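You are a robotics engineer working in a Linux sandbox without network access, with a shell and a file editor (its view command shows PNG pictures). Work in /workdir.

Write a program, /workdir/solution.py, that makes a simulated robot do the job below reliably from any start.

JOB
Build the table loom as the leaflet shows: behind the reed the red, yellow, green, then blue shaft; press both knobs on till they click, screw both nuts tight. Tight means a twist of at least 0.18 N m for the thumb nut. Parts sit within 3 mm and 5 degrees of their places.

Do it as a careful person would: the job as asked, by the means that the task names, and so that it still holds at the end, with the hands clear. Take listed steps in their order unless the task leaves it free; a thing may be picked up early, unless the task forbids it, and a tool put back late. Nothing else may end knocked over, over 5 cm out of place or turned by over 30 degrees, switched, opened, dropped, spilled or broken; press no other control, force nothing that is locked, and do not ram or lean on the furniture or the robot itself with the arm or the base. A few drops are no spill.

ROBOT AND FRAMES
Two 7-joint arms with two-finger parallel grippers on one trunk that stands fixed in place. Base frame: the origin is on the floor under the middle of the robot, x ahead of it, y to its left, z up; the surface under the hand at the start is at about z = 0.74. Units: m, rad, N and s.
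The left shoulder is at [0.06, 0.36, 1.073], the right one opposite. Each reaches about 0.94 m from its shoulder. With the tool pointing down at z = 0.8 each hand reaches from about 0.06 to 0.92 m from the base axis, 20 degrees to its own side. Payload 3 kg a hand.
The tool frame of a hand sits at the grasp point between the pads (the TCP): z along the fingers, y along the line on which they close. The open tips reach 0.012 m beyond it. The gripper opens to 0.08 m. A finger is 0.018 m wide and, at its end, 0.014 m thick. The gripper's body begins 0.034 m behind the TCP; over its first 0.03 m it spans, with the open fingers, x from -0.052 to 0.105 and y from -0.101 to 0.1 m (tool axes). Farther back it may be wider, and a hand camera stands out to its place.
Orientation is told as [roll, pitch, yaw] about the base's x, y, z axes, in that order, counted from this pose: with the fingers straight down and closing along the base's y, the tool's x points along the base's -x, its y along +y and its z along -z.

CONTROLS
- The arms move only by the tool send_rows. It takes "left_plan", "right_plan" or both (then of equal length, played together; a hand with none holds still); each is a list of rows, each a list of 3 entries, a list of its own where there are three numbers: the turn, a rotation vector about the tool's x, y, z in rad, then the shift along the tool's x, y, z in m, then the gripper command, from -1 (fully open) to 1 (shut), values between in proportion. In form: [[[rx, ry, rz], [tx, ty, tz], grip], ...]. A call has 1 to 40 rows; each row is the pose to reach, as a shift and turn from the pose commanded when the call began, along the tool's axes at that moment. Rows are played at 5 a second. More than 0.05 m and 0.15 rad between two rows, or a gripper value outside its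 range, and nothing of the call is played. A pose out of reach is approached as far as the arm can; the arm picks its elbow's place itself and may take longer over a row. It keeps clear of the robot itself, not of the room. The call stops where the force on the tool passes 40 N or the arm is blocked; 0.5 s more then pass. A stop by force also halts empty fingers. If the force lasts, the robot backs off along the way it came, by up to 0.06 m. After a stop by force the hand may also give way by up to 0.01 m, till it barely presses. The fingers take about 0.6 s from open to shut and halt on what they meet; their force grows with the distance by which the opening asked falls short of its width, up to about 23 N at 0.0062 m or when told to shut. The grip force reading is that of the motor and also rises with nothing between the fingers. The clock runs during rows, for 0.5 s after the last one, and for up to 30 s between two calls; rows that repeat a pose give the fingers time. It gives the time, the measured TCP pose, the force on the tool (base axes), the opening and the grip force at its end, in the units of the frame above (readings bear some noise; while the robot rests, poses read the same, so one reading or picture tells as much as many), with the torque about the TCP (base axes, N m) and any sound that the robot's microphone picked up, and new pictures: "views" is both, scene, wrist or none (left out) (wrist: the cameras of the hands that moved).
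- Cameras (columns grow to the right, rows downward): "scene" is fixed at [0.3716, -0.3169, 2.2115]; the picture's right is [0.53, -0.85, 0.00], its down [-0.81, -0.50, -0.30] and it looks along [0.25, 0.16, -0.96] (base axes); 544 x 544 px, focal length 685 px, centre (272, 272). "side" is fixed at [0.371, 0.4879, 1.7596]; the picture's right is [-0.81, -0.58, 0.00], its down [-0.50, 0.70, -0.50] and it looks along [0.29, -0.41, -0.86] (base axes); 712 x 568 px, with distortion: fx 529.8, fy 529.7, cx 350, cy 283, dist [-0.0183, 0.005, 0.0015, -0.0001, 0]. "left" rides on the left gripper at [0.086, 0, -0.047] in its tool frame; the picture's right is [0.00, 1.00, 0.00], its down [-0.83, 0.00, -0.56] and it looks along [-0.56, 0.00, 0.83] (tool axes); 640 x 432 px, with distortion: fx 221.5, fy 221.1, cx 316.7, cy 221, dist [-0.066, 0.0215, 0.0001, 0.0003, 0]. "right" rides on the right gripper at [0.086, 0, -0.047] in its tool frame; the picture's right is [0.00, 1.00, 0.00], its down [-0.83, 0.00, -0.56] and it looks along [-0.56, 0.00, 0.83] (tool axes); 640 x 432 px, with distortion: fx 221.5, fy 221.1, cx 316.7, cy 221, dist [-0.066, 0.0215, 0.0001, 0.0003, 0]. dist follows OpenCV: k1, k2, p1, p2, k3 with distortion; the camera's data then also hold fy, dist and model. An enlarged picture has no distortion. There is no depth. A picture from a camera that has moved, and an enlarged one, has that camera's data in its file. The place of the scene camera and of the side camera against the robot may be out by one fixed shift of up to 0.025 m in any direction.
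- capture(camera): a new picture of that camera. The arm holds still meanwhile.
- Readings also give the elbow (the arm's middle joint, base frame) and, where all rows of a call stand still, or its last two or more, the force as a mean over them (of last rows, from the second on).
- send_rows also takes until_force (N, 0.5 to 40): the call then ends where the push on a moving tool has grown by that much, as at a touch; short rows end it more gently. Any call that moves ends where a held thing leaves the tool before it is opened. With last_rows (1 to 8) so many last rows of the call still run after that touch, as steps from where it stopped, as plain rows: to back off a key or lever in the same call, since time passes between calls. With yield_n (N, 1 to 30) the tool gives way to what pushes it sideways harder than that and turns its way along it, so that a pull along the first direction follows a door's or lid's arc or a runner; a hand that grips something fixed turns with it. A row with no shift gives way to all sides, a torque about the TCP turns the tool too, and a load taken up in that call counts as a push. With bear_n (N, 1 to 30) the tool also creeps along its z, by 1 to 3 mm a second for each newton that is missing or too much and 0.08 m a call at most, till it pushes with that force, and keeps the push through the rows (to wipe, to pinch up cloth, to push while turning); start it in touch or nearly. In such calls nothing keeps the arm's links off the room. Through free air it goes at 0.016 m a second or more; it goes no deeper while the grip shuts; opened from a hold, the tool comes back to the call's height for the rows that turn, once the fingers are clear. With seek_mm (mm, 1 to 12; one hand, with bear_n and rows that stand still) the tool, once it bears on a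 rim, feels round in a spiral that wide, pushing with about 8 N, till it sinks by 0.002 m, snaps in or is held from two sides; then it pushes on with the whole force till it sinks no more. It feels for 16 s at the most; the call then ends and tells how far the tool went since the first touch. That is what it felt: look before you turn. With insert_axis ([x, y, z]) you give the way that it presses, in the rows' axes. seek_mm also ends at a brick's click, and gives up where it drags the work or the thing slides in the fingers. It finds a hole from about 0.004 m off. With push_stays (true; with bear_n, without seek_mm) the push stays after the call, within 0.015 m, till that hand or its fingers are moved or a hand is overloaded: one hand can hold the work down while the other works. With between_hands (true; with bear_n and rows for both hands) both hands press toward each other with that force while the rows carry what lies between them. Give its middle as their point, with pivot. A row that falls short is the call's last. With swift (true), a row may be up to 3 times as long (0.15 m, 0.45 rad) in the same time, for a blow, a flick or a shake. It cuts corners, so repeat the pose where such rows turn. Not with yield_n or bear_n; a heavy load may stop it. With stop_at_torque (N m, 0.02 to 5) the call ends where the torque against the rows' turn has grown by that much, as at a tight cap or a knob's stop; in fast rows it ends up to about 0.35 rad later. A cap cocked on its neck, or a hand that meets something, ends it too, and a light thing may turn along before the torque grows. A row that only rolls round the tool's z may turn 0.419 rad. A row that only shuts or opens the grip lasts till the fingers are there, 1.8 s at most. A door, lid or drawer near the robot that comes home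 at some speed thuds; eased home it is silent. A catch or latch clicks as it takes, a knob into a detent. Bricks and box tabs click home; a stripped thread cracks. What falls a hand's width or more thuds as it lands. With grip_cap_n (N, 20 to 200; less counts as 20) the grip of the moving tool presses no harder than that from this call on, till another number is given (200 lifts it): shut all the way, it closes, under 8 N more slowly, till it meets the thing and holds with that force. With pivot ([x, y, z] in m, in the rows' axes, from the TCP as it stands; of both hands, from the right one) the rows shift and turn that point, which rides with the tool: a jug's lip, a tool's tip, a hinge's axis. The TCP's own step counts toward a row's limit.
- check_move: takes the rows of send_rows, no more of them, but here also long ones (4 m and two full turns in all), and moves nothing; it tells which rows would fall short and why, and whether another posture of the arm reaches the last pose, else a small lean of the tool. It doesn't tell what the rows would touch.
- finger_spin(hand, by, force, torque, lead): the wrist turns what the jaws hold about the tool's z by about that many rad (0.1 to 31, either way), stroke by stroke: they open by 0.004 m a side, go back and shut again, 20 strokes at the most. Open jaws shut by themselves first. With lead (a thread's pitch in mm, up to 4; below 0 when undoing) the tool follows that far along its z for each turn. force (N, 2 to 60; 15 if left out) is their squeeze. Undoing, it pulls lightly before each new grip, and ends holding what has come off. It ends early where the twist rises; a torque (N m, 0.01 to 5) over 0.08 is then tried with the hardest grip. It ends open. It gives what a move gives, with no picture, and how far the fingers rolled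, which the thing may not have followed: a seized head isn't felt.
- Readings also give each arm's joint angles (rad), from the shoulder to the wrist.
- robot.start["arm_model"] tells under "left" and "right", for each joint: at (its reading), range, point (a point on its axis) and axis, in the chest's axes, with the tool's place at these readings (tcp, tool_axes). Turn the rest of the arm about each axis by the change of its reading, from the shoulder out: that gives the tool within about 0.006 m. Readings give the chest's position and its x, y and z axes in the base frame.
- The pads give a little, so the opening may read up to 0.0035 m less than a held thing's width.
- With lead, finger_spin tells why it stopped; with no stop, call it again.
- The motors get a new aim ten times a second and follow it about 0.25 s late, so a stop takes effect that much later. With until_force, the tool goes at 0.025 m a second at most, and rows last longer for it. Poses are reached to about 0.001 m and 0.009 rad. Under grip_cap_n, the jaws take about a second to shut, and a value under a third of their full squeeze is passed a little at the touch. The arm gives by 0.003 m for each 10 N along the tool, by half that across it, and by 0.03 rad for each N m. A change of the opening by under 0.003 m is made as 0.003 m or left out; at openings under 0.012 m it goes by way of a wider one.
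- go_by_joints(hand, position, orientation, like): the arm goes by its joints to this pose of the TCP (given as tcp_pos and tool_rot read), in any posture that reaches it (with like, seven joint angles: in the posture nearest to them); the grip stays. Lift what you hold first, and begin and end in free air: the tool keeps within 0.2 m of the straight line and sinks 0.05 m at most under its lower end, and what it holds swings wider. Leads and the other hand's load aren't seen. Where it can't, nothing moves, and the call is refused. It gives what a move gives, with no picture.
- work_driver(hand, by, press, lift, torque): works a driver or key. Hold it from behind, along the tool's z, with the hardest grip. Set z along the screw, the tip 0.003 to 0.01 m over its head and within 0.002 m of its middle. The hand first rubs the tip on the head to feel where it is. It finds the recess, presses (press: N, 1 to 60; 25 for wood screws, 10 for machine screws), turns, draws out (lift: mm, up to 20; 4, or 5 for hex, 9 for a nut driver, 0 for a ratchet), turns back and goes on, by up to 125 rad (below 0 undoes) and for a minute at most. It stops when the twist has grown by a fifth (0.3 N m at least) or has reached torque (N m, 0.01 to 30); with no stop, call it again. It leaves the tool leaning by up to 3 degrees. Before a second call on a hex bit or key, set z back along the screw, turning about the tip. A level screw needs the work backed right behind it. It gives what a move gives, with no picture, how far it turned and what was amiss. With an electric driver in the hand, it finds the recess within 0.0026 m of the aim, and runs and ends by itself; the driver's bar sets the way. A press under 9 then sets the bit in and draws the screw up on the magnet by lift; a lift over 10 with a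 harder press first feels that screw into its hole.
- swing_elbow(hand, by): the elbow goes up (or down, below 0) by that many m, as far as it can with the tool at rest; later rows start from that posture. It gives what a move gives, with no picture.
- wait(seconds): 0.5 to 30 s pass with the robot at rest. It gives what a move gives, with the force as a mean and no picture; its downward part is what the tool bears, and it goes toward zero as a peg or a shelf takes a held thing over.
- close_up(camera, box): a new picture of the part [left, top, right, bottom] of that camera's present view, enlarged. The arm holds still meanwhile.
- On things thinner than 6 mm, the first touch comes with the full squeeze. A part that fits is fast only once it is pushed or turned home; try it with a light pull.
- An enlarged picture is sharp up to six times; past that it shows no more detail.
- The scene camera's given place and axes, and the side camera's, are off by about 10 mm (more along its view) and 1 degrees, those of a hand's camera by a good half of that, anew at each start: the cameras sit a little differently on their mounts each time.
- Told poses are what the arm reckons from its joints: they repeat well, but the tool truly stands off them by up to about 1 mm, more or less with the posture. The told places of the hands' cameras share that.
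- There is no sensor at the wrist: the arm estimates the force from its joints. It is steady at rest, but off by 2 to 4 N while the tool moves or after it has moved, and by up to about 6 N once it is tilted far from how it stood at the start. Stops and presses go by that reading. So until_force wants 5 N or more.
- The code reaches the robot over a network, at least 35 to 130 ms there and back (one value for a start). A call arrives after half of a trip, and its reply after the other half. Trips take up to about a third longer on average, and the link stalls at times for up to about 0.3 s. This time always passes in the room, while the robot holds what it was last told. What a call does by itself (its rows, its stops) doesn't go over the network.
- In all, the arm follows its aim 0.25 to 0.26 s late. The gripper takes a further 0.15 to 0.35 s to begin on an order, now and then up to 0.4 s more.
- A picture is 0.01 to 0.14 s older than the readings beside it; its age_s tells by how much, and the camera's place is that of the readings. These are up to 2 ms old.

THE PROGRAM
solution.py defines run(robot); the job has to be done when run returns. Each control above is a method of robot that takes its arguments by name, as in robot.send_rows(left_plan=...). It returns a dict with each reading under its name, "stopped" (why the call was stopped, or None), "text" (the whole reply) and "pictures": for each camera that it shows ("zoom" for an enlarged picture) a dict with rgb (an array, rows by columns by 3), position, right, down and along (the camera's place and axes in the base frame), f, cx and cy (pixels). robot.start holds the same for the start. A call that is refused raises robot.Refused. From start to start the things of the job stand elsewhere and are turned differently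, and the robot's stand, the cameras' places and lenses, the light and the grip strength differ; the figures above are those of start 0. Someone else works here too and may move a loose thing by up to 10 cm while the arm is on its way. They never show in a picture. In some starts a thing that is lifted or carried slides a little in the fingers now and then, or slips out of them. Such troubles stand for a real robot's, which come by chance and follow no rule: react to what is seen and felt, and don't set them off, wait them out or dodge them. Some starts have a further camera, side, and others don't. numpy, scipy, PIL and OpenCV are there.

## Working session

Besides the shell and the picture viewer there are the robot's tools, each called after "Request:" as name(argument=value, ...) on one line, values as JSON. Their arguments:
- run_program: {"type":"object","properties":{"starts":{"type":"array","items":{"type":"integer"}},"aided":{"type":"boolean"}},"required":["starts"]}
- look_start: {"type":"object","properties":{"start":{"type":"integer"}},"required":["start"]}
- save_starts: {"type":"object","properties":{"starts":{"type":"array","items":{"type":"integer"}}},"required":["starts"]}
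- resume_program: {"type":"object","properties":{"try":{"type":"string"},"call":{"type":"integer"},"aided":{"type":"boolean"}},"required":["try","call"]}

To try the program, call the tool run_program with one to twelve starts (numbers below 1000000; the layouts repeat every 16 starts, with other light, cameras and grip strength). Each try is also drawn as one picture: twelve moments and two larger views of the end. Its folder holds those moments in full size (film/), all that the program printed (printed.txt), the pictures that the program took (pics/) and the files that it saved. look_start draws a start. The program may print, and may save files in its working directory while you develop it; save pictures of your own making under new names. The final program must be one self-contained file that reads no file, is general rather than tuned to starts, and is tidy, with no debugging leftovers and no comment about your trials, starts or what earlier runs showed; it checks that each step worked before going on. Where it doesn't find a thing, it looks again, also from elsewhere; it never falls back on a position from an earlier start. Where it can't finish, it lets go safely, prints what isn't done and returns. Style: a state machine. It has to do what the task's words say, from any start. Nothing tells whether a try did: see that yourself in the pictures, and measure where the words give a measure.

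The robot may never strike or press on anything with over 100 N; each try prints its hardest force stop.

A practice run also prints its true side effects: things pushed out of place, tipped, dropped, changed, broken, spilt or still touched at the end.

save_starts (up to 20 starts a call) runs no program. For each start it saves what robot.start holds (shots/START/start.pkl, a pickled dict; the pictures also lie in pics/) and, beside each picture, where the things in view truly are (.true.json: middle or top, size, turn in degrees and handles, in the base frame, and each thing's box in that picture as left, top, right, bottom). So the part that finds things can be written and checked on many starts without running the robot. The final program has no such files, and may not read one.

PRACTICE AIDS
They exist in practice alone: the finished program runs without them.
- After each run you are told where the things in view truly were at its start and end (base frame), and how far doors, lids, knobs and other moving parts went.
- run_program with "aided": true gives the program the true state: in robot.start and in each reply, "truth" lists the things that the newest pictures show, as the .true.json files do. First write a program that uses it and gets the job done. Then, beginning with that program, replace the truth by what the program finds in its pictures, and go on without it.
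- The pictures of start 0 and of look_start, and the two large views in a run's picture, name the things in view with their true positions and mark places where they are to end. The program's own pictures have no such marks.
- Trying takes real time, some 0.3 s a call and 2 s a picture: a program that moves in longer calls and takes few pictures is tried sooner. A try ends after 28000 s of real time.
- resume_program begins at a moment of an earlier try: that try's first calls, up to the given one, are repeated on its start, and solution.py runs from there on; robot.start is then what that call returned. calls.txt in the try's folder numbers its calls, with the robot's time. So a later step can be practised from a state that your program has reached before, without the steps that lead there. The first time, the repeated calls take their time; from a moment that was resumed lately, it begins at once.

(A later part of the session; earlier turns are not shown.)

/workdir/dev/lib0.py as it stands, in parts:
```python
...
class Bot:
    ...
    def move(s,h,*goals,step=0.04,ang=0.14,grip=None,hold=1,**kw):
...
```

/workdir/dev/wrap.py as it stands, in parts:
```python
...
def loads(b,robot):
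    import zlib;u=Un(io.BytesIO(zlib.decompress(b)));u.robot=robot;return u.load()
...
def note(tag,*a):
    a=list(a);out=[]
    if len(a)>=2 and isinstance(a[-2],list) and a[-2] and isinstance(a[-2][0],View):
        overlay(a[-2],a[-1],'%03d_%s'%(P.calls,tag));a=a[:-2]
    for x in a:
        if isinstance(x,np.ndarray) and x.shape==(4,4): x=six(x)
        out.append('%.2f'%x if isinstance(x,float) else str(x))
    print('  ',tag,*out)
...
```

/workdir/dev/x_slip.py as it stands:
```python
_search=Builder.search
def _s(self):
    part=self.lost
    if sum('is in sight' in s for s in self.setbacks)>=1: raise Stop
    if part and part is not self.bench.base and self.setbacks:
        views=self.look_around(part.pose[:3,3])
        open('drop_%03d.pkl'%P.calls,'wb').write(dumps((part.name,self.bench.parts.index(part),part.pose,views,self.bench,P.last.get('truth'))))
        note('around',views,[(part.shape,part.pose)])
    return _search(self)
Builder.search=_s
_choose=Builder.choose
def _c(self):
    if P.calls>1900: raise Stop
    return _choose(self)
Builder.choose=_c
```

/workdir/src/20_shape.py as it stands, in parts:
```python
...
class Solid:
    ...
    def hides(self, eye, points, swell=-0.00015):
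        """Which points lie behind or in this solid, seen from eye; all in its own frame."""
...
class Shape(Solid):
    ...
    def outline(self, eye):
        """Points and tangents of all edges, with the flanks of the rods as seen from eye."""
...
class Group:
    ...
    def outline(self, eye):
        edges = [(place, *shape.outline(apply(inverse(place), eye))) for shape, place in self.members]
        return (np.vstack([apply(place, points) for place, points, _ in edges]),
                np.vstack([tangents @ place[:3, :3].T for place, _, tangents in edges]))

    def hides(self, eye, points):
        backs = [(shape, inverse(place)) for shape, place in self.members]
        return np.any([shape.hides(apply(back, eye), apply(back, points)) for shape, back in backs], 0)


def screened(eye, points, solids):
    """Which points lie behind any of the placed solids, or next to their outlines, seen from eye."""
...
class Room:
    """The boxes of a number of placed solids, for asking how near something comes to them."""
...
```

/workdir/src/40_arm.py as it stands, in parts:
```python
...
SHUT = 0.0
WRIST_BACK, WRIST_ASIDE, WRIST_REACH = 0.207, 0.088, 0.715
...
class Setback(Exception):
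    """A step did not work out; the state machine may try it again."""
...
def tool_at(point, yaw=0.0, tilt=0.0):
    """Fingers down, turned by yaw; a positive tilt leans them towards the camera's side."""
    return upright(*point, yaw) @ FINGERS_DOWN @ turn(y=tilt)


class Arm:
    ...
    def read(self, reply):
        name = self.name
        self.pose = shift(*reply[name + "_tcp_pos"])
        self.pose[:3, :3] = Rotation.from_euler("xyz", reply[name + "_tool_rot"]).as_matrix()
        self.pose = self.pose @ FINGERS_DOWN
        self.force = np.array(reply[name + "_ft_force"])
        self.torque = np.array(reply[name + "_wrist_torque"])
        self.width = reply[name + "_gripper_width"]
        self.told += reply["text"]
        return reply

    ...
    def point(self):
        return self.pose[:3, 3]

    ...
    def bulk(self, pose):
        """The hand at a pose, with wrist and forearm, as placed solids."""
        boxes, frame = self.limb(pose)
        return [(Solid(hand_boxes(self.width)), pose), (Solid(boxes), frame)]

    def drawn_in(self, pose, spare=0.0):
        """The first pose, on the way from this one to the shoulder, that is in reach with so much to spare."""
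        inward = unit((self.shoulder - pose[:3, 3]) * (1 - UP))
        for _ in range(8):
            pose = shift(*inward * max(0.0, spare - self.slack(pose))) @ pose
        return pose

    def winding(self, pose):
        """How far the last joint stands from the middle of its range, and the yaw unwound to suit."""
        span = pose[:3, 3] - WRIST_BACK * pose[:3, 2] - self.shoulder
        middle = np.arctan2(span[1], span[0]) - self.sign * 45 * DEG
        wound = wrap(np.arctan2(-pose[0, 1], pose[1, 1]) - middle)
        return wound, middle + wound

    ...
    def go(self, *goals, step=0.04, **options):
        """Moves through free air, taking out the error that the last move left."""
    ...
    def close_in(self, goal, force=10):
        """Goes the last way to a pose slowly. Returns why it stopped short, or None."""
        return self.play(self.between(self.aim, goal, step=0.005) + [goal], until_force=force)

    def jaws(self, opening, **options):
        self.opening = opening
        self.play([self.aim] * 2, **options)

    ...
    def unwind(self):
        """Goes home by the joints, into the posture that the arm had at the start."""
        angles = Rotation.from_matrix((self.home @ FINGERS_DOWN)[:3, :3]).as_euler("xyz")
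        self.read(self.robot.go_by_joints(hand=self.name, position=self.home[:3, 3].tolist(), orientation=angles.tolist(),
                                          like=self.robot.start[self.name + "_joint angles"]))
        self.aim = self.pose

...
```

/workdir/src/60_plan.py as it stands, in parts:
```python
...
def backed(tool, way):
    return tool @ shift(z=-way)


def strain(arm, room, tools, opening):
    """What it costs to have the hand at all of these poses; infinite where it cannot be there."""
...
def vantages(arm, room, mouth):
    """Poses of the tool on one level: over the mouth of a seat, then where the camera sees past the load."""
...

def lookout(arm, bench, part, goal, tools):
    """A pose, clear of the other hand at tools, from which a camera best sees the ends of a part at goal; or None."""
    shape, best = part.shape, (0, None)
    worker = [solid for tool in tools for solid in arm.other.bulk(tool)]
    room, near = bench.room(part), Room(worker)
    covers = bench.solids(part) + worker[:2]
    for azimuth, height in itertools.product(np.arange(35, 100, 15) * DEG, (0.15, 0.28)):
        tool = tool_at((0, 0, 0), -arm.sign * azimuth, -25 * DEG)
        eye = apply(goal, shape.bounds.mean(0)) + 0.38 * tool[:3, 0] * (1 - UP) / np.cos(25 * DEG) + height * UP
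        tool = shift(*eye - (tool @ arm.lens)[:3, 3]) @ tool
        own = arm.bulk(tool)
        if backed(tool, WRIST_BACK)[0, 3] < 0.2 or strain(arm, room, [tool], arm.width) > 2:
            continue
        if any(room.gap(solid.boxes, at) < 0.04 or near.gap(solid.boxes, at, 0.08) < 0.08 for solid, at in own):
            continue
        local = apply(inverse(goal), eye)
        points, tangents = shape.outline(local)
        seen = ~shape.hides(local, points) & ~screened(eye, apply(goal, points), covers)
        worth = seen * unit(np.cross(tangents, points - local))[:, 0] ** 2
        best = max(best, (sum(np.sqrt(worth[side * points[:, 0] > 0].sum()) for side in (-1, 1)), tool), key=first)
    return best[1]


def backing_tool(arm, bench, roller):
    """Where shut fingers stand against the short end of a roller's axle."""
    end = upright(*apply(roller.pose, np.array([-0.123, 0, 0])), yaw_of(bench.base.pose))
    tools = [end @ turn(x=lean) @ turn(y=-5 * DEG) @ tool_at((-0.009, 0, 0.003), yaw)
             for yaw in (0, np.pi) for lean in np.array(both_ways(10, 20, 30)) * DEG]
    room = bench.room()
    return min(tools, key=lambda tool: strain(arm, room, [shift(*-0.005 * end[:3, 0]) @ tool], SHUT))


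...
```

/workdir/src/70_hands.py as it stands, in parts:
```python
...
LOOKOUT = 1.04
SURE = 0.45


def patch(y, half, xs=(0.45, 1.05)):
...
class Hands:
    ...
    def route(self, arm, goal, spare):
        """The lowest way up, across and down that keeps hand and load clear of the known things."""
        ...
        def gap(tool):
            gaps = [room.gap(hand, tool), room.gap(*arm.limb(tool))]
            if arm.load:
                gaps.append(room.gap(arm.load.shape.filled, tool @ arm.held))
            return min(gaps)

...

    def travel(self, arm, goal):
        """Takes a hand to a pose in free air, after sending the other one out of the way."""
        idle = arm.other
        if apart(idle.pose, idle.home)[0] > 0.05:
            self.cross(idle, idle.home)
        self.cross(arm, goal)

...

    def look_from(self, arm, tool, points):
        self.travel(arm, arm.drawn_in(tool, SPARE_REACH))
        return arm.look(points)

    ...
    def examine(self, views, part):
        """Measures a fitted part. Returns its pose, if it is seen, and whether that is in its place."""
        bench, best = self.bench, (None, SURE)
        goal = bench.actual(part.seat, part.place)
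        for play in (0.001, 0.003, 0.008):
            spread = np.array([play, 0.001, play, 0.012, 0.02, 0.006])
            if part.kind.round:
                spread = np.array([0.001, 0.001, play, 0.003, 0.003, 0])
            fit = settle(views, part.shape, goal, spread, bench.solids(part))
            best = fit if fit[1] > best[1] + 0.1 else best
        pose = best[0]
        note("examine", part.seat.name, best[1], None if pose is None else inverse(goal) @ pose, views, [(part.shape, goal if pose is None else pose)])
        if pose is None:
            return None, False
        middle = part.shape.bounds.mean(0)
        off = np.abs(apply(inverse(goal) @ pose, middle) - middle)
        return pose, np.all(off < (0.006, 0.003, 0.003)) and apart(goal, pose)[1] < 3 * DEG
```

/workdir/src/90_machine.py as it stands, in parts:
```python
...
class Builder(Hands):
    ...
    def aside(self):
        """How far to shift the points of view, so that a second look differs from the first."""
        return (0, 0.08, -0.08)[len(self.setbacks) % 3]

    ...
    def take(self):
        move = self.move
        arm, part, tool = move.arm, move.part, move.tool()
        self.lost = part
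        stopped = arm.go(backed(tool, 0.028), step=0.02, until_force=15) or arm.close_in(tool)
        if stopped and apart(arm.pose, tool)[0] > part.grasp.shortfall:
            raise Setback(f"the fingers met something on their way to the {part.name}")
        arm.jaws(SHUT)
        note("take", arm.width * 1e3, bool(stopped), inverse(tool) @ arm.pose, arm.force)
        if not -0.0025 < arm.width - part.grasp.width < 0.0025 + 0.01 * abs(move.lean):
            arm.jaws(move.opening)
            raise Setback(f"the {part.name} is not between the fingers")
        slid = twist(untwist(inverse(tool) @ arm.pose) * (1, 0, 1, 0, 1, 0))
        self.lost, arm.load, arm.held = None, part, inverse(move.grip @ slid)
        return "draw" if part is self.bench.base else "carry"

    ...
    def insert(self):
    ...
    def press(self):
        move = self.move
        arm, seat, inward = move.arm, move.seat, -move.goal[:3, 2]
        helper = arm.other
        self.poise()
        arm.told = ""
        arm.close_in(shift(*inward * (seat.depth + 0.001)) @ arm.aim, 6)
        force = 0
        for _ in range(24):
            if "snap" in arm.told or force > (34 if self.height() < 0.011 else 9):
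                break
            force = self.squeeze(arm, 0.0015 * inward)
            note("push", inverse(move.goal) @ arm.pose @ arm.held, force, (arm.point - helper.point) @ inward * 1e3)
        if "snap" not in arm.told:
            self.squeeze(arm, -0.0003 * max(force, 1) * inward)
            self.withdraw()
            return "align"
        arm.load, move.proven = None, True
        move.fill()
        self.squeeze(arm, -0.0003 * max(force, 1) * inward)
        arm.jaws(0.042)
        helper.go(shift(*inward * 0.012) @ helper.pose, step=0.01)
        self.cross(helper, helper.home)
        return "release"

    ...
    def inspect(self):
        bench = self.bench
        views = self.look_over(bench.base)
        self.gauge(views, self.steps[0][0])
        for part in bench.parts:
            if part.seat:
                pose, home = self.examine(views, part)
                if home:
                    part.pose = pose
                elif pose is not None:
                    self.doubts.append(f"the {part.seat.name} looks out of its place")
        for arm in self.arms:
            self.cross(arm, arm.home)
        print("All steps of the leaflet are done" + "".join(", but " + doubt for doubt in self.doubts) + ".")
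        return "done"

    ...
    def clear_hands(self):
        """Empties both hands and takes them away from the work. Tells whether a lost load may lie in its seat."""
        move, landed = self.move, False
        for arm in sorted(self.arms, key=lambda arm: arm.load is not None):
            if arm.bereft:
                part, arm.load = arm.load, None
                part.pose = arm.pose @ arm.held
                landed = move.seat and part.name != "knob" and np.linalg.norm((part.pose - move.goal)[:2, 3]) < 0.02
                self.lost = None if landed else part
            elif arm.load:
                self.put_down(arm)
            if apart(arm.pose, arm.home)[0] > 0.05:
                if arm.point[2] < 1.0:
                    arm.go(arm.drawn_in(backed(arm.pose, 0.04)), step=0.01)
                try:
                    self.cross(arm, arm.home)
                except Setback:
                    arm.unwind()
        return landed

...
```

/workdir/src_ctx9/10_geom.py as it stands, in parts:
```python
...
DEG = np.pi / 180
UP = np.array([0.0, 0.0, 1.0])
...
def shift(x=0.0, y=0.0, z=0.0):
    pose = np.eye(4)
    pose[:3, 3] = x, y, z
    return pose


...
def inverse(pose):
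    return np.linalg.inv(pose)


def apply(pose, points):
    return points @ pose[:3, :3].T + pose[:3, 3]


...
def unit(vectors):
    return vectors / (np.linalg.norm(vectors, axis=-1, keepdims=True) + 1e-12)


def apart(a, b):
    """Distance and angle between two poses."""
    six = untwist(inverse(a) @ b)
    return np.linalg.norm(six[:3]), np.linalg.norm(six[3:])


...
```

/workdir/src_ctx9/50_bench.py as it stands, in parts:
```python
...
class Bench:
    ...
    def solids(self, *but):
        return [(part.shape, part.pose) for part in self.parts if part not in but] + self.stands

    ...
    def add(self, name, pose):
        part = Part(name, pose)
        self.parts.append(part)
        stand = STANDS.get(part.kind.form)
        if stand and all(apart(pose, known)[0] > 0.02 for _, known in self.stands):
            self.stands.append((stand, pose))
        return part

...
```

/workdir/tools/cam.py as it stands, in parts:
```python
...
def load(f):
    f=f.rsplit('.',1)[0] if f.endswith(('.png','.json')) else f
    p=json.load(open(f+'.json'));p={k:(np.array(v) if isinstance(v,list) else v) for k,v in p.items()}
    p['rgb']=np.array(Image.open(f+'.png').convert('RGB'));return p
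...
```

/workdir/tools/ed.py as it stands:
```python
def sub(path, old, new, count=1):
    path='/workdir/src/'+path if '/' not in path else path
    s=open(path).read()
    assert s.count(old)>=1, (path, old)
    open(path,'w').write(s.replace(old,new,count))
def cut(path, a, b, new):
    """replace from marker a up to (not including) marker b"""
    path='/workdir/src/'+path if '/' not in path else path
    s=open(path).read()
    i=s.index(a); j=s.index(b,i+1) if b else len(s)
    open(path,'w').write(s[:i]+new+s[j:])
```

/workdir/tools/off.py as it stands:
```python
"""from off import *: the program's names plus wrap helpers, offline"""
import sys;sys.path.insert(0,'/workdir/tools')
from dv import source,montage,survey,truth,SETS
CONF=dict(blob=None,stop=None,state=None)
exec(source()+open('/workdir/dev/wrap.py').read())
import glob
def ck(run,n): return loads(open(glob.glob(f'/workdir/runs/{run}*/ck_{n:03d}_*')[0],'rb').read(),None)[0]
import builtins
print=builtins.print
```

View /workdir/runs/045_start1010/ov_561_sight.jpg

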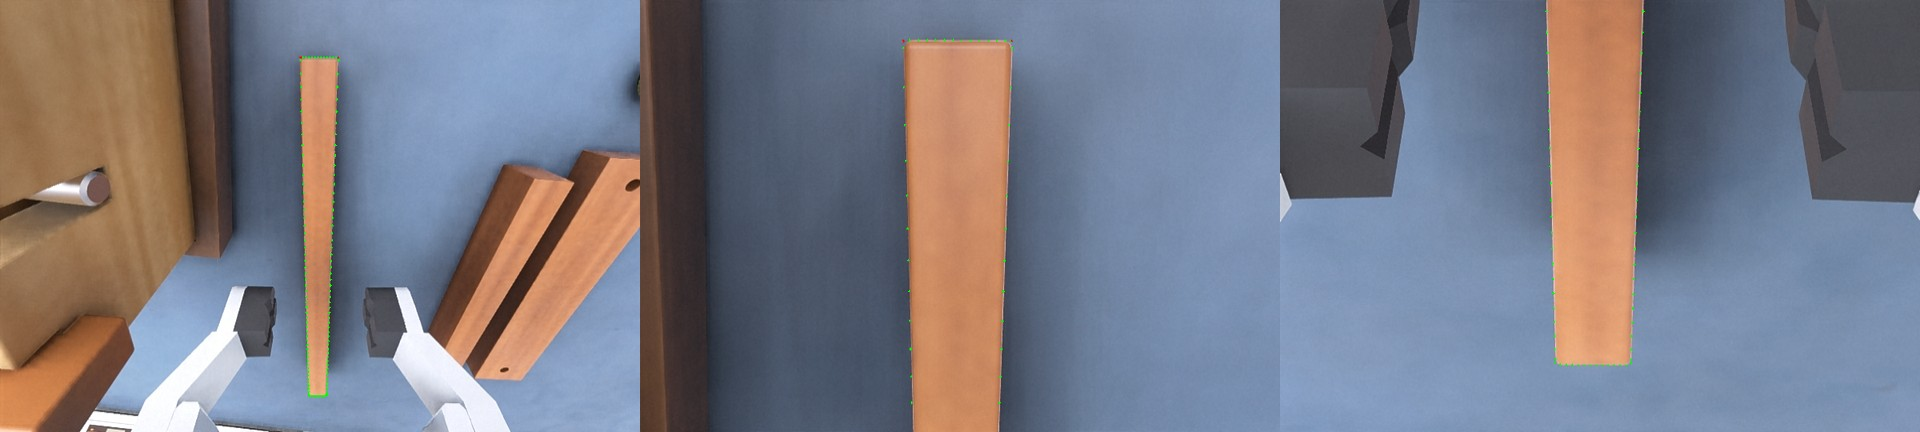

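```bash
cd /workdir && cat > dev/j1.py <<'EOF'
import sys;sys.path.insert(0,'/workdir/tools')
from off import *
import re
np.set_printoptions(precision=2)
for run in sys.argv[1:]:
    print(run)
    for f in sorted(glob.glob(f'/workdir/runs/{run}*/ck_*')):
        st=f.split('/')[-1].split('_')[2]
        if st not in('take','insert','recover','search','press'): continue
        b=loads(open(f,'rb').read(),None)[0];out=[]
        for a in b.arms:
            q=re.findall(a.name+r'_joint angles: (\[.*?\])',a.told)
            if q: out.append('%s %s %s'%(a.name[0],np.array(eval(q[-1])),a.point))
        if st!='insert' or b.move.attempts==0: print(' ',f.split('/')[-1][3:14],b.move.part.name[:10] if b.move else '',*out)
EOF
OMP_NUM_THREADS=1 python3 dev/j1.py 045_start1010 045_start1008 | cut -c1-200; python3 - <<'EOF'
import pickle
s=pickle.load(open('/workdir/shots/0/start.pkl','rb'))
print(s['arm_model']['left'])
EOF
```

```text
045_start1010
  004_take_ca base l [-0.78 -0.75  0.3   2.64  0.21  1.23 -0.64] [0.36 0.5  1.1 ] r [-2.2  -1.13  2.38  1.23  0.77  0.92  0.11] [ 0.77 -0.03  0.84]
  006_search_ base l [-0.78 -0.75  0.3   2.64  0.21  1.23 -0.64] [0.36 0.5  1.1 ] r [-1.75 -0.77  2.3   1.99  0.83  0.6   0.04] [ 0.6  -0.04  0.84]
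  009_take_ca base l [-0.78 -0.75  0.29  2.64  0.21  1.23 -0.63] [0.36 0.5  1.1 ] r [-2.22 -0.73  2.33  1.95  0.74  0.79 -0.42] [ 0.66 -0.27  0.84]
  011_search_ base l [-0.78 -0.75  0.29  2.64  0.21  1.23 -0.63] [0.36 0.5  1.1 ] r [-2.14 -0.66  2.3   2.09  0.76  0.72 -0.35] [ 0.63 -0.27  0.84]
  014_take_ca side l [-0.41  1.03  0.61  1.33 -1.17  0.39 -2.38] [0.89 0.31 0.89] r [-2.44  1.18  2.3   2.58 -0.75  1.58  0.29] [ 0.36 -0.5   1.1 ]
  017_insert_ side l [ 0.56  1.2   0.72  0.93 -1.09  1.1  -1.83] [ 0.6  -0.27  0.87] r [-1.76  1.36  1.83  1.97 -0.88  1.53 -1.11] [ 0.56 -0.55  1.07]
  022_take_ca side l [-0.21  0.92  0.34  1.13 -0.28  1.39  0.05] [0.77 0.37 0.9 ] r [-2.46  1.16  2.31  2.58 -0.74  1.56  0.28] [ 0.36 -0.5   1.1 ]
  025_insert_ side l [ 0.31  0.63  0.37  1.78 -0.52  0.68  0.99] [ 0.61 -0.04  0.87] r [-1.29  1.22  1.74  1.88 -0.81  1.39 -1.05] [ 0.64 -0.32  1.07]
  030_take_ca cloth roll l [-0.31 -0.72 -0.11  2.65 -0.08  1.22 -0.36] [0.36 0.5  1.1 ] r [-1.38  1.05  1.28  2.15 -1.52  1.25 -0.86] [ 0.59 -0.5   0.83]
  033_insert_ cloth roll l [ 0.32 -0.74  0.74  2.69  0.5   0.67  0.07] [ 0.29 -0.    1.09] r [-0.98  1.07  1.43  2.29 -1.27  1.14 -0.35] [ 0.52 -0.16  0.87]
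  038_take_ca warp rolle l [-0.3  -0.73 -0.12  2.65 -0.08  1.21 -0.36] [0.36 0.5  1.1 ] r [-1.35  1.07  1.22  2.12 -1.77  1.04 -0.68] [ 0.64 -0.5   0.83]
  041_insert_ warp rolle l [ 0.07  0.07  0.62  2.49 -0.36  0.17  0.4 ] [ 0.47 -0.    0.96] r [-0.63  1.24  1.31  1.62 -1.25  1.3  -0.66] [ 0.7  -0.16  0.87]
  046_take_ca knob l [-0.35 -0.72 -0.08  2.65 -0.05  1.21 -0.38] [0.36 0.5  1.1 ] r [ 0.23  1.2   1.04  1.64 -2.01  1.27 -1.13] [0.51 0.21 0.81]
  050_press_c knob l [ 0.32  0.94  0.28  1.33 -0.2   0.85 -0.96] [ 0.7  -0.02  0.82] r [-1.29  1.45  1.19  2.04 -0.84  0.41 -1.67] [ 0.69 -0.33  0.84]
  054_take_ca knob l [-0.32 -0.71 -0.1   2.64 -0.07  1.22 -0.37] [0.36 0.5  1.1 ] r [ 0.29  1.27  0.88  1.28 -1.82  0.68 -1.8 ] [0.59 0.26 0.81]
  058_press_c knob l [ 0.41  0.55  0.27  2.05 -0.13  0.51 -0.85] [ 0.52 -0.03  0.82] r [-1.64  1.26  1.24  2.45 -0.63  0.69 -1.43] [ 0.51 -0.33  0.85]
  062_take_ca beam l [-0.31 -0.73 -0.11  2.65 -0.07  1.21 -0.37] [0.36 0.5  1.1 ] r [ 0.14  1.3   0.85  1.09 -1.68  0.84 -1.75] [0.77 0.1  0.82]
  065_insert_ beam l [ 0.15  0.68  0.12  1.34  0.4   1.09 -1.59] [0.77 0.12 0.99] r [-0.17  1.07  0.92  1.25 -1.08  1.45 -0.73] [ 0.74 -0.14  0.88]
  092_take_ca beam l [ 0.56  1.13 -0.25  0.92  0.32  1.25  0.43] [0.75 0.03 0.83] r [-1.08 -0.83  0.53  2.63  0.41  1.3  -0.82] [ 0.36 -0.5   1.1 ]
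  093_recover beam l [ 0.58  1.1  -0.26  0.98  0.31  1.12  0.41] [0.76 0.03 0.82] r [-1.07 -0.83  0.53  2.63  0.41  1.3  -0.82] [ 0.36 -0.5   1.1 ]
  095_search_  l [ 0.25 -0.86 -0.57  2.62 -0.44  1.31 -0.04] [0.36 0.5  1.1 ] r [-1.07 -0.83  0.53  2.63  0.41  1.3  -0.82] [ 0.36 -0.5   1.1 ]
  098_take_ca beam l [ 0.82  1.3  -0.87  0.86  0.93  1.41  0.27] [0.75 0.02 0.83] r [-1.07 -0.83  0.53  2.63  0.41  1.29 -0.82] [ 0.36 -0.5   1.1 ]
  099_recover beam l [ 0.85  1.29 -0.88  0.92  0.93  1.29  0.24] [0.76 0.02 0.82] r [-1.07 -0.83  0.53  2.63  0.41  1.29 -0.82] [ 0.36 -0.5   1.1 ]
  101_search_  l [ 1.99  0.87 -2.55  2.62  0.45  1.33 -0.85] [0.36 0.5  1.1 ] r [-1.07 -0.83  0.53  2.63  0.4   1.29 -0.82] [ 0.36 -0.5   1.1 ]
  102_recover  l [ 2.86 -1.23 -1.61  1.08 -1.25  1.7  -2.3 ] [0.75 0.08 1.04] r [-1.07 -0.83  0.53  2.63  0.4   1.29 -0.82] [ 0.36 -0.5   1.1 ]
  104_search_  l [ 0.82 -1.31 -0.88  2.56 -0.85  1.69  0.39] [0.36 0.5  1.1 ] r [-1.07 -0.83  0.53  2.63  0.4   1.29 -0.81] [ 0.36 -0.5   1.1 ]
  105_recover  l [ 2.86 -1.23 -1.61  1.08 -1.24  1.69 -2.29] [0.75 0.08 1.04] r [-1.07 -0.83  0.53  2.63  0.4   1.29 -0.81] [ 0.36 -0.5   1.1 ]
  107_search_  l [ 0.82 -1.31 -0.88  2.57 -0.85  1.69  0.39] [0.36 0.5  1.1 ] r [-1.07 -0.83  0.53  2.63  0.4   1.29 -0.81] [ 0.36 -0.5   1.1 ]
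  108_recover  l [ 2.85 -1.23 -1.61  1.09 -1.25  1.69 -2.29] [0.75 0.08 1.04] r [-1.07 -0.83  0.53  2.63  0.4   1.29 -0.81] [ 0.36 -0.5   1.1 ]
  110_search_  l [ 0.83 -1.31 -0.88  2.56 -0.85  1.7   0.39] [0.36 0.5  1.1 ] r [-1.07 -0.83  0.53  2.63  0.4   1.29 -0.81] [ 0.36 -0.5   1.1 ]
  111_recover  l [ 2.86 -1.23 -1.61  1.08 -1.25  1.7  -2.29] [0.75 0.08 1.04] r [-1.06 -0.83  0.52  2.63  0.4   1.29 -0.81] [ 0.36 -0.5   1.1 ]
  113_search_  l [ 0.82 -1.31 -0.88  2.57 -0.85  1.69  0.39] [0.36 0.5  1.1 ] r [-1.06 -0.83  0.52  2.63  0.4   1.29 -0.81] [ 0.36 -0.5   1.1 ]
  114_recover  l [ 2.86 -1.23 -1.61  1.08 -1.24  1.69 -2.3 ] [0.75 0.08 1.04] r [-1.06 -0.83  0.52  2.63  0.4   1.29 -0.81] [ 0.36 -0.5   1.1 ]
  116_search_  l [ 0.82 -1.3  -0.88  2.56 -0.84  1.69  0.39] [0.36 0.5  1.1 ] r [-1.06 -0.83  0.52  2.63  0.4   1.29 -0.81] [ 0.36 -0.5   1.1 ]
  117_recover  l [ 2.86 -1.25 -1.58  1.08 -1.28  1.71 -2.3 ] [0.75 0.08 1.04] r [-1.06 -0.83  0.52  2.63  0.4   1.29 -0.81] [ 0.36 -0.5   1.1 ]
  119_search_  l [ 0.81 -1.29 -0.87  2.56 -0.83  1.68  0.37] [0.36 0.5  1.1 ] r [-1.06 -0.83  0.52  2.63  0.4   1.29 -0.81] [ 0.36 -0.5   1.1 ]
045_start1008
  004_take_ca base l [ 0.02  1.04  0.57  1.21 -0.58  1.05  0.55] [0.76 0.07 0.83] r [-2.52  1.11  2.34  2.59 -0.7   1.52  0.24] [ 0.36 -0.5   1.1 ]
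  006_search_ base l [-0.1   0.66  0.64  1.94 -0.57  0.74  0.87] [0.6  0.06 0.84] r [-2.52  1.11  2.34  2.59 -0.71  1.52  0.24] [ 0.36 -0.5   1.1 ]
  009_take_ca side l [-0.56  0.57  0.53  1.79 -0.31  1.12  0.17] [0.66 0.42 0.89] r [-0.81 -0.76  0.32  2.65  0.23  1.24 -0.64] [ 0.36 -0.5   1.1 ]
  012_insert_ side l [ 0.43  0.96  0.51  1.25 -0.66  0.96  1.13] [ 0.62 -0.17  0.87] r [-0.45  0.24  0.19  1.76  0.38  1.31 -2.05] [ 0.65 -0.45  1.07]
  017_take_ca side l [-0.2   1.14  0.48  0.77 -0.43  1.45  0.1 ] [0.83 0.36 0.89] r [-0.77 -0.75  0.29  2.64  0.21  1.24 -0.62] [ 0.36 -0.5   1.1 ]
  020_insert_ side l [-0.05  0.53  0.58  2.03 -0.67  0.6   1.02] [0.6  0.05 0.87] r [-0.26  0.16  0.38  1.92  0.43  1.1  -1.73] [ 0.64 -0.23  1.07]
  025_take_ca cloth roll l [-0.57 -0.72  0.12  2.64  0.09  1.21 -0.52] [0.36 0.5  1.1 ] r [-0.14  0.37  0.14  2.28  0.32  0.52  1.28] [ 0.59 -0.34  0.83]
  028_insert_ cloth roll l [-0.06 -0.45  0.57  2.54  0.5   0.59 -0.45] [0.48 0.12 1.09] r [ 0.1   0.81  0.44  1.45 -0.39  0.96 -0.97] [ 0.71 -0.05  0.88]
  033_take_ca warp rolle l [-0.57 -0.72  0.11  2.65  0.08  1.21 -0.52] [0.36 0.5  1.1 ] r [-0.11  0.46  0.17  2.24  0.64  0.21  0.97] [ 0.64 -0.34  0.83]
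  036_insert_ warp rolle l [ 0.18 -1.12  0.67  2.88  0.75  0.91 -0.33] [0.3  0.11 1.09] r [ 0.26  0.34  0.3   2.2  -0.19  0.61 -0.9 ] [ 0.53 -0.06  0.87]
  041_take_ca knob l [-0.07  0.64  0.4   2.   -1.44  0.98 -0.72] [0.65 0.27 0.81] r [-0.34 -0.73 -0.08  2.65 -0.06  1.22 -0.38] [ 0.36 -0.5   1.1 ]
  045_press_c knob l [-0.64  1.12  1.01  1.79 -0.17  0.52 -1.43] [0.71 0.12 0.85] r [ 0.11  0.74  0.16  1.67 -0.02  0.73 -1.37] [ 0.72 -0.18  0.82]
  049_take_ca knob l [-0.13  0.4   0.54  2.42 -1.78  0.72 -0.66] [0.53 0.2  0.81] r [-0.33 -0.72 -0.09  2.65 -0.07  1.21 -0.38] [ 0.36 -0.5   1.1 ]
  053_press_c knob l [-0.93  0.95  1.18  2.47  0.14  0.13 -1.67] [0.52 0.11 0.85] r [ 0.26  0.34  0.07  2.39  0.16  0.39 -1.43] [ 0.54 -0.19  0.82]
  057_take_ca beam l [ 0.32  0.84 -0.13  1.42  0.15  1.03  0.1 ] [0.74 0.2  0.83] r [-0.31 -0.72 -0.11  2.65 -0.08  1.21 -0.37] [ 0.36 -0.5   1.1 ]
  060_insert_ beam l [ 0.39  1.06  0.21  0.94 -0.05  1.06 -1.03] [ 0.75 -0.05  0.88] r [ 0.34 -0.18 -0.01  2.65  0.44  0.27 -0.68] [ 0.52 -0.21  0.99]
  065_take_ca beam l [ 0.3   1.22 -0.05  0.7   0.12  1.53  0.18] [0.76 0.15 0.83] r [-0.31 -0.72 -0.11  2.65 -0.08  1.21 -0.37] [ 0.36 -0.5   1.1 ]
  068_insert_ beam l [ 0.62  0.46  0.18  1.96 -0.14  0.73 -0.65] [ 0.49 -0.08  0.88] r [ 0.22 -1.3  -0.07  2.98  0.22  1.13 -0.75] [ 0.31 -0.28  1.12]
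  075_take_ca post l [-0.13 -0.74 -0.26  2.64 -0.19  1.23 -0.26] [0.36 0.5  1.1 ] r [-0.07  0.67 -0.22  1.35  0.06  1.28 -0.53] [ 0.74 -0.54  0.96]
  078_insert_ post l [ 0.51  0.08 -0.58  1.88  0.5   1.3  -1.89] [0.63 0.31 1.12] r [ 0.33  0.4   0.35  1.95 -0.39  0.69 -2.25] [0.58 0.03 0.94]
  083_take_ca post l [-0.11 -0.74 -0.28  2.64 -0.2   1.23 -0.26] [0.36 0.5  1.1 ] r [ 0.15  0.81 -0.36  1.29  0.24  0.75  0.15] [ 0.86 -0.45  0.96]
  086_insert_ post l [ 0.57  0.14 -0.33  1.81  0.52  1.17 -1.62] [0.63 0.14 1.12] r [ 0.69  0.15 -0.3   2.39 -0.28  0.28  0.62] [ 0.58 -0.15  0.94]
  093_take_ca red shaft l [-0.13 -0.74 -0.27  2.64 -0.19  1.23 -0.26] [0.36 0.5  1.1 ] r [ 0.19  0.87 -0.28  1.18  0.25  1.04 -1.67] [ 0.84 -0.35  0.92]
  096_insert_ red shaft l [ 0.51 -0.36  0.15  2.83  0.13  0.24 -0.08] [0.41 0.11 1.  ] r [ 0.66  0.34 -0.22  1.71  0.09  1.09 -1.2 ] [ 0.64 -0.07  1.04]
  101_take_ca yellow sha l [-0.13 -0.74 -0.27  2.65 -0.19  1.22 -0.26] [0.36 0.5  1.1 ] r [ 0.26  0.64 -0.3   1.59  0.21  0.96 -1.68] [ 0.75 -0.35  0.92]
  104_insert_ yellow sha l [ 0.53 -0.43  0.18  2.89  0.17  0.25 -0.06] [0.39 0.1  1.  ] r [ 0.66  0.28 -0.2   1.81  0.05  1.05 -1.16] [ 0.62 -0.07  1.03]
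  109_take_ca green shaf l [-0.12 -0.74 -0.27  2.64 -0.19  1.23 -0.26] [0.36 0.5  1.1 ] r [ 0.12  1.   -0.2   0.96  0.18  1.06 -1.64] [ 0.87 -0.35  0.92]
  112_insert_ green shaf l [ 0.53 -0.49  0.24  2.94  0.17  0.26  0.  ] [0.36 0.1  0.99] r [ 0.6   0.21 -0.1   1.89  0.02  1.03 -1.12] [ 0.59 -0.07  1.04]
  117_take_ca blue shaft l [-0.13 -0.73 -0.26  2.64 -0.18  1.23 -0.27] [0.36 0.5  1.1 ] r [ 0.17  0.77 -0.22  1.35  0.17  1.04 -1.64] [ 0.8  -0.35  0.92]
  120_insert_ blue shaft l [ 0.49 -0.58  0.37  2.98  0.35  0.3  -0.07] [0.34 0.1  1.  ] r [ 0.55  0.15 -0.03  1.98  0.01  1.   -1.09] [ 0.57 -0.07  1.03]
  125_take_ca castle top l [-0.25  0.74 -0.01  1.6   0.03  0.9   0.15] [0.71 0.53 0.83] r [-0.03 -0.76 -0.35  2.64 -0.25  1.24 -0.21] [ 0.36 -0.5   1.1 ]
  128_insert_ castle top l [ 0.27  0.56  0.47  1.59 -0.29  1.07 -0.72] [ 0.61 -0.06  0.98] r [ 0.44 -0.96 -0.05  2.68  0.05  0.99 -0.22] [ 0.38 -0.22  1.19]
  133_take_ca nut l [-0.15  0.38  0.25  2.3  -0.2   0.48 -0.79] [0.58 0.3  0.83] r [-0.03 -0.76 -0.35  2.64 -0.26  1.24 -0.21] [ 0.36 -0.5   1.1 ]
  136_insert_ nut l [ 0.44  0.79  0.47  1.21 -0.35  1.23 -0.63] [ 0.61 -0.15  0.98] r [-0.03 -0.76 -0.35  2.64 -0.26  1.24 -0.21] [ 0.36 -0.5   1.1 ]
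  144_take_ca nut l [ 0.15  0.45  0.26  2.19 -0.23  0.53 -0.99] [0.57 0.13 0.83] r [-0.03 -0.76 -0.35  2.64 -0.26  1.24 -0.21] [ 0.36 -0.5   1.1 ]
  147_insert_ nut l [ 0.2   0.36  0.37  1.85 -0.17  0.94 -0.88] [0.6  0.03 0.98] r [-0.03 -0.76 -0.35  2.64 -0.26  1.24 -0.21] [ 0.36 -0.5   1.1 ]
  160_take_ca reed l [-0.94 -0.79  0.43  2.64  0.31  1.26 -0.72] [0.36 0.5  1.1 ] r [ 0.05  0.93 -0.05  1.07  0.04  0.79 -1.56] [ 0.9  -0.34  0.95]
  163_insert_ reed l [-0.41 -0.52  0.75  2.5   0.83  0.81 -1.06] [0.5  0.16 1.09] r [ 0.43  0.58  0.02  1.64  0.    0.92 -1.15] [ 0.68 -0.06  0.92]
  170_take_ca reed cap l [-0.12  1.13  0.46  0.95 -0.44  1.25  0.14] [0.82 0.27 0.84] r [-0.1  -0.75 -0.28  2.65 -0.21  1.23 -0.24] [ 0.36 -0.5   1.1 ]
  173_insert_ reed cap l [ 0.09  0.92  0.77  1.26 -0.65  1.2  -0.65] [ 0.68 -0.05  0.93] r [ 0.47 -0.57 -0.32  2.49  0.14  0.86 -0.78] [ 0.5  -0.27  1.16]
{'at': [0.11694, 0.22567, 0.07383, 1.99474, -0.02042, 0.92206, 0.20159], 'range': [[-2.86234, 2.86234], [-1.72788, 1.72788], [-2.86234, 2.86234], [0.10472, 3.03687], [-2.86234, 2.86234], [-0.57596, 3.12414], [-3.64774, 2.07694]], 'point': [[0.06, 0.36, 0.0], [0.06, 0.36, 0.0], [0.1302, 0.3518, 0.308], [0.2092, 0.3364, 0.2896], [0.5581, 0.2668, 0.1232], [0.5581, 0.2668, 0.1232], [0.6443, 0.2492, 0.0162]], 'axis': [[0.0, 0.0, -1.0], [0.1167, 0.9932, 0.0], [-0.2223, 0.0261, -0.9746], [0.1877, 0.9821, -0.0165], [-0.7807, 0.1594, 0.6043], [0.1999, 0.9798, -0.0002], [0.0001, 0.0002, 1.0]], 'slides': [False, False, False, False, False, False, False], 'tcp': [0.6443, 0.2492, -0.0838], 'tool_axes': [[-1.0, -0.0003, 0.0001], [-0.0003, 1.0, -0.0002], [-0.0001, -0.0002, -1.0]]}
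```

```bash
cd /workdir && python3 - <<'EOF'
import sys;sys.path.insert(0,'/workdir/tools')
from ed import *
cut('60_plan.py','def lookout(','def backing_tool(','''def lookout(arm, bench, part, goal, tools):
    """A pose, clear of the other hand at tools, from which a camera best tells how far along itself a part lies."""
    shape, best = part.shape, (0.001, None)
    worker = [solid for tool in tools for solid in arm.other.bulk(tool)]
    room, near = bench.room(part), Room(worker)
    for azimuth, away, rise in itertools.product(np.arange(20, 100, 15) * DEG, (0.38, 0.44, 0.5), (0.4, 0.7)):
        tool = tool_at((0, 0, 0), -arm.sign * azimuth, -25 * DEG)
        eye = apply(goal, shape.bounds.mean(0)) + away * (unit(tool[:3, 0] * (1 - UP)) + rise * UP)
        tool = shift(*eye - (tool @ arm.lens)[:3, 3]) @ tool
        if backed(tool, WRIST_BACK)[0, 3] < 0.2 or strain(arm, room, [tool], arm.width) > 2:
            continue
        if any(room.gap(solid.boxes, at) < 0.04 or near.gap(solid.boxes, at, 0.07) < 0.07 for solid, at in arm.bulk(tool)):
            continue
        local = apply(inverse(goal), eye)
        points, tangents = shape.outline(local)
        seen = ~shape.hides(local, points) & ~screened(eye, apply(goal, points), bench.solids(part) + worker[:2])
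        normals = unit(np.cross(tangents, points - local))
        slopes = np.c_[normals, np.cross(points, normals)[:, 1]][seen] / (0.003 * np.linalg.norm(local))
        error = np.sqrt(np.linalg.inv(slopes.T @ slopes + np.diag([0.01, 0.0005, 0.003, 0.03]) ** 0 * 0
                                      + np.diag(np.array([0.01, 0.0005, 0.003, 0.03]) ** -2))[0, 0])
        best = min(best, (error, tool), key=first)
    return best[1]


''')
sub('60_plan.py','''        error = np.sqrt(np.linalg.inv(slopes.T @ slopes + np.diag([0.01, 0.0005, 0.003, 0.03]) ** 0 * 0
                                      + np.diag(np.array([0.01, 0.0005, 0.003, 0.03]) ** -2))[0, 0])
        best = min(best, (error, tool), key=first)
''','''        known = np.diag(np.array([0.01, 0.0005, 0.003, 0.03]) ** -2)
        best = min(best, (np.sqrt(inverse(slopes.T @ slopes + known)[0, 0]), tool), key=first)
    note("lookout", best[0] * 1e3, None if best[1] is None else (round(arm.winding(best[1])[1] / DEG), best[1][:3, 3].round(2).tolist()))
''')
sub('40_arm.py','''        self.width = reply[name + "_gripper_width"]
''','''        self.width, self.joints = reply[name + "_gripper_width"], reply[name + "_joint angles"]
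''')
cut('70_hands.py','    def travel(self, arm, goal):','    def look_from(','''    def reach(self, arm, goal, spare):
        """Tries to take a hand to a pose in free air. Returns what kept it from there, or None."""
        if apart(arm.pose, goal)[0] < 0.03 and apart(arm.pose, goal)[1] < 0.1:
            stopped = arm.go(goal, step=0.015)
        else:
            stopped = arm.go(*self.route(arm, goal, spare), step=0.035 if arm.load else 0.045)
        distance, angle = apart(arm.pose, goal)
        return stopped or (OUT_OF_REACH if distance > 0.01 or angle > 0.08 else None)

    def cross(self, arm, goal):
        """Takes a hand to a pose; if the arm falls short, once more from a fresh posture."""
        arm.watching = False
        trouble = self.reach(arm, goal, 0)
        if trouble == OUT_OF_REACH:
            self.reach(arm, arm.home, 0.03)
            arm.unwind()
            trouble = self.reach(arm, goal, 0.03)
        if trouble:
            arm.shunned.append(goal)
            raise Setback(f"the {arm.name} hand did not get to its place: {trouble}")

    def send_home(self, arm):
        """Takes a hand out of the way, and its elbow back up if that has swung aside."""
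        if apart(arm.pose, arm.home)[0] > 0.05:
            self.cross(arm, arm.home)
            if abs(arm.joints[2]) > 0.45:
                arm.unwind()

    def travel(self, arm, goal):
        self.send_home(arm.other)
        self.cross(arm, goal)

''')
sub('70_hands.py','SURE = 0.45\n','SURE = 0.45\nOUT_OF_REACH = "out of reach"\n')
sub('90_machine.py','''        stopped = arm.go(backed(tool, 0.028), step=0.02, until_force=15) or arm.close_in(tool)
        if stopped and apart(arm.pose, tool)[0] > part.grasp.shortfall:
            raise Setback(f"the fingers met something on their way to the {part.name}")
        arm.jaws(SHUT)
        note("take", arm.width * 1e3, bool(stopped), inverse(tool) @ arm.pose, arm.force)
''','''        arm.go(backed(tool, 0.028), step=0.02)
        if all(arm.close_in(tool) and apart(arm.pose, tool)[0] > part.grasp.shortfall for _ in range(2)):
            raise Setback(f"the fingers met something on their way to the {part.name}")
        arm.jaws(SHUT)
        note("take", arm.width * 1e3, inverse(tool) @ arm.pose, arm.force)
''')
sub('90_machine.py','''        self.cross(helper, helper.home)
''','''        self.send_home(helper)
''')
sub('90_machine.py','''            self.cross(arm, arm.home)
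        print(''','''            self.send_home(arm)
        print(''')
sub('90_machine.py','''            if apart(arm.pose, arm.home)[0] > 0.05:
                if arm.point[2] < 1.0:
                    arm.go(arm.drawn_in(backed(arm.pose, 0.04)), step=0.01)
                try:
                    self.cross(arm, arm.home)
                except Setback:
                    arm.unwind()
''','''            if arm.point[2] < 1.0:
                arm.go(arm.drawn_in(backed(arm.pose, 0.04)), step=0.01)
            self.send_home(arm)
''')
EOF
cat > dev/w1.py <<'EOF'
"""lookouts on recorded aim checkpoints"""
import sys;sys.path.insert(0,'/workdir/tools')
import off
from off import *
import time
for run in sys.argv[1:]:
    seen=set();line=[]
    for f in sorted(glob.glob(f'/workdir/runs/{run}*/ck_*_aim_*')):
        b=loads(open(f,'rb').read(),None)[0];m=b.move
        if m.seat.name in seen or m.part.kind.round: continue
        seen.add(m.seat.name);arm=m.arm
        mouth=m.goal@shift(z=m.seat.depth)
        over,*aside=vantages(arm,b.bench.room(m.part),mouth)
        out=[];off.note=lambda *a:out.append(a)
        t=time.time();tool=lookout(arm.other,b.bench,m.part,m.goal,[m.goal@inverse(arm.held),over,*aside]);t=time.time()-t
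        if tool is None: line.append(m.seat.name+':NONE');continue
        line.append('%s %s e%.2f az%.0f (%.2f %.2f %.2f)'%(m.seat.name.replace(' ','')[:8],arm.other.name[0],out[0][1],abs(arm.other.winding(tool)[1])/DEG,*tool[:3,3]))
    print(run,'%.1fs'%t,'; '.join(line))
EOF
OMP_NUM_THREADS=1 python3 dev/w1.py 045_start1008 045_start1010 044_start1009 044_start1010 043_start1007
```

```text
045_start1008 0.4s leftside r e0.10 az95 (0.66 -0.51 0.97); rightsid r e0.08 az95 (0.64 -0.23 0.94); clothrol l e0.19 az20 (0.45 0.05 0.96); warproll l e0.30 az35 (0.30 0.11 0.96); frontbea r e0.18 az20 (0.43 -0.17 1.01); backbeam r e0.36 az50 (0.31 -0.28 0.99); rightpos l e0.51 az65 (0.49 0.29 0.99); leftpost l e0.18 az80 (0.56 0.13 1.10); redshaft l e0.33 az20 (0.38 0.04 1.00); yellowsh l e0.33 az20 (0.35 0.04 1.00); greensha l e0.34 az20 (0.33 0.04 1.00); blueshaf l e0.29 az20 (0.31 0.04 1.11); castleto r e0.15 az20 (0.34 -0.15 1.07); reed l e0.53 az20 (0.41 0.04 0.96); reedcap r e0.39 az35 (0.45 -0.22 1.14)
045_start1010 0.3s rightsid r e0.09 az80 (0.56 -0.55 0.94); leftside r e0.08 az95 (0.64 -0.32 0.94); clothrol l e0.27 az35 (0.29 -0.00 0.96); warproll l e0.20 az20 (0.38 -0.05 0.99); backbeam l e0.21 az20 (0.36 -0.03 1.04)
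044_start1009 0.3s rightsid r e0.09 az95 (0.65 -0.45 0.94); leftside r e0.08 az95 (0.64 -0.23 0.94); clothrol l e0.29 az35 (0.30 0.09 0.96); warproll l e0.21 az20 (0.39 0.05 0.99); backbeam r e0.18 az20 (0.43 -0.17 1.02); frontbea r e0.35 az50 (0.31 -0.28 0.99); leftpost l e0.59 az95 (0.66 0.31 0.99); rightpos l e0.18 az95 (0.67 0.14 1.11); redshaft l e0.25 az20 (0.34 0.04 1.00); yellowsh l e0.35 az20 (0.36 0.04 1.00); greensha l e0.36 az20 (0.38 0.04 1.00); blueshaf l e0.37 az20 (0.41 0.04 1.00); castleto r e0.15 az20 (0.37 -0.15 1.07); reed l e0.29 az20 (0.30 0.04 0.96); reedcap r e0.16 az20 (0.30 -0.16 1.03)
044_start1010 0.3s rightsid r e0.09 az80 (0.56 -0.54 0.94); leftside r e0.08 az95 (0.64 -0.32 0.94); warproll l e0.20 az20 (0.38 -0.04 0.99); clothrol l e0.26 az35 (0.29 0.00 0.96); backbeam l e0.18 az20 (0.42 -0.03 1.02); frontbea r e0.39 az50 (0.30 -0.37 0.99); leftpost l e0.57 az80 (0.58 0.22 0.99); rightpos l e0.18 az95 (0.65 0.04 1.11); redshaft l e0.24 az20 (0.33 -0.05 1.00); yellowsh l e0.33 az20 (0.35 -0.05 1.00); greensha l e0.36 az20 (0.32 -0.03 1.02); blueshaf l e0.37 az20 (0.34 -0.03 1.02); castleto r e0.16 az20 (0.36 -0.25 1.07); reed l e0.28 az20 (0.29 -0.05 0.96); reedcap r e0.17 az20 (0.29 -0.25 1.03)
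043_start1007 0.3s rightsid r e0.08 az95 (0.63 -0.45 0.95); leftside r e0.08 az95 (0.63 -0.22 0.94); clothrol l e0.27 az35 (0.28 0.10 0.96); warproll l e0.20 az20 (0.38 0.05 0.99); backbeam r e0.16 az20 (0.47 -0.15 0.99); frontbea r e0.37 az50 (0.30 -0.27 0.99); leftpost l e0.57 az80 (0.57 0.31 0.99); rightpos l e0.18 az95 (0.65 0.14 1.11); redshaft l e0.24 az20 (0.32 0.04 1.00); yellowsh l e0.33 az20 (0.34 0.04 1.00); greensha l e0.34 az20 (0.37 0.04 1.00); blueshaf l e0.35 az20 (0.39 0.04 1.00); castleto r e0.16 az20 (0.36 -0.15 1.07); reed l e0.28 az20 (0.29 0.04 0.96); reedcap r e0.17 az20 (0.28 -0.15 1.03)
```

```bash
cd /workdir && python3 - <<'EOF'
import sys;sys.path.insert(0,'/workdir/tools')
from ed import *
sub('70_hands.py','''        off = np.abs(apply(inverse(goal) @ pose, middle) - middle)
        return pose, np.all(off < (0.006, 0.003, 0.003)) and apart(goal, pose)[1] < 3 * DEG
''','''        off = apply(inverse(goal) @ pose, middle) - middle
        return pose, np.abs(off[1:]).max() < 0.003 and apart(goal, pose)[1] < 3 * DEG
''')
sub('90_machine.py','''        for part in bench.parts:
            if part.seat:
                pose, home = self.examine(views, part)
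                if home:
                    part.pose = pose
                elif pose is not None:
                    self.doubts.append(f"the {part.seat.name} looks out of its place")
''','''        for part in bench.parts:
            if part.kind.form in ("beam", "top", "cap") and not self.examine(views, part)[1]:
                self.doubts.append(f"the {part.seat.name} looks out of its place")
''')
EOF
python3 tools/build.py x=dev/x_slip.py && python3 tools/lint.py 2>&1 | tail
```

```text
undefined {}
attrs unknown {'close_up': 963, 'send_rows': 1550, 'finger_spin': 942, 'go_by_joints': 949, 'Refused': 2160}
unused ['_', 'look_around']
long [1000] lines 2167
```

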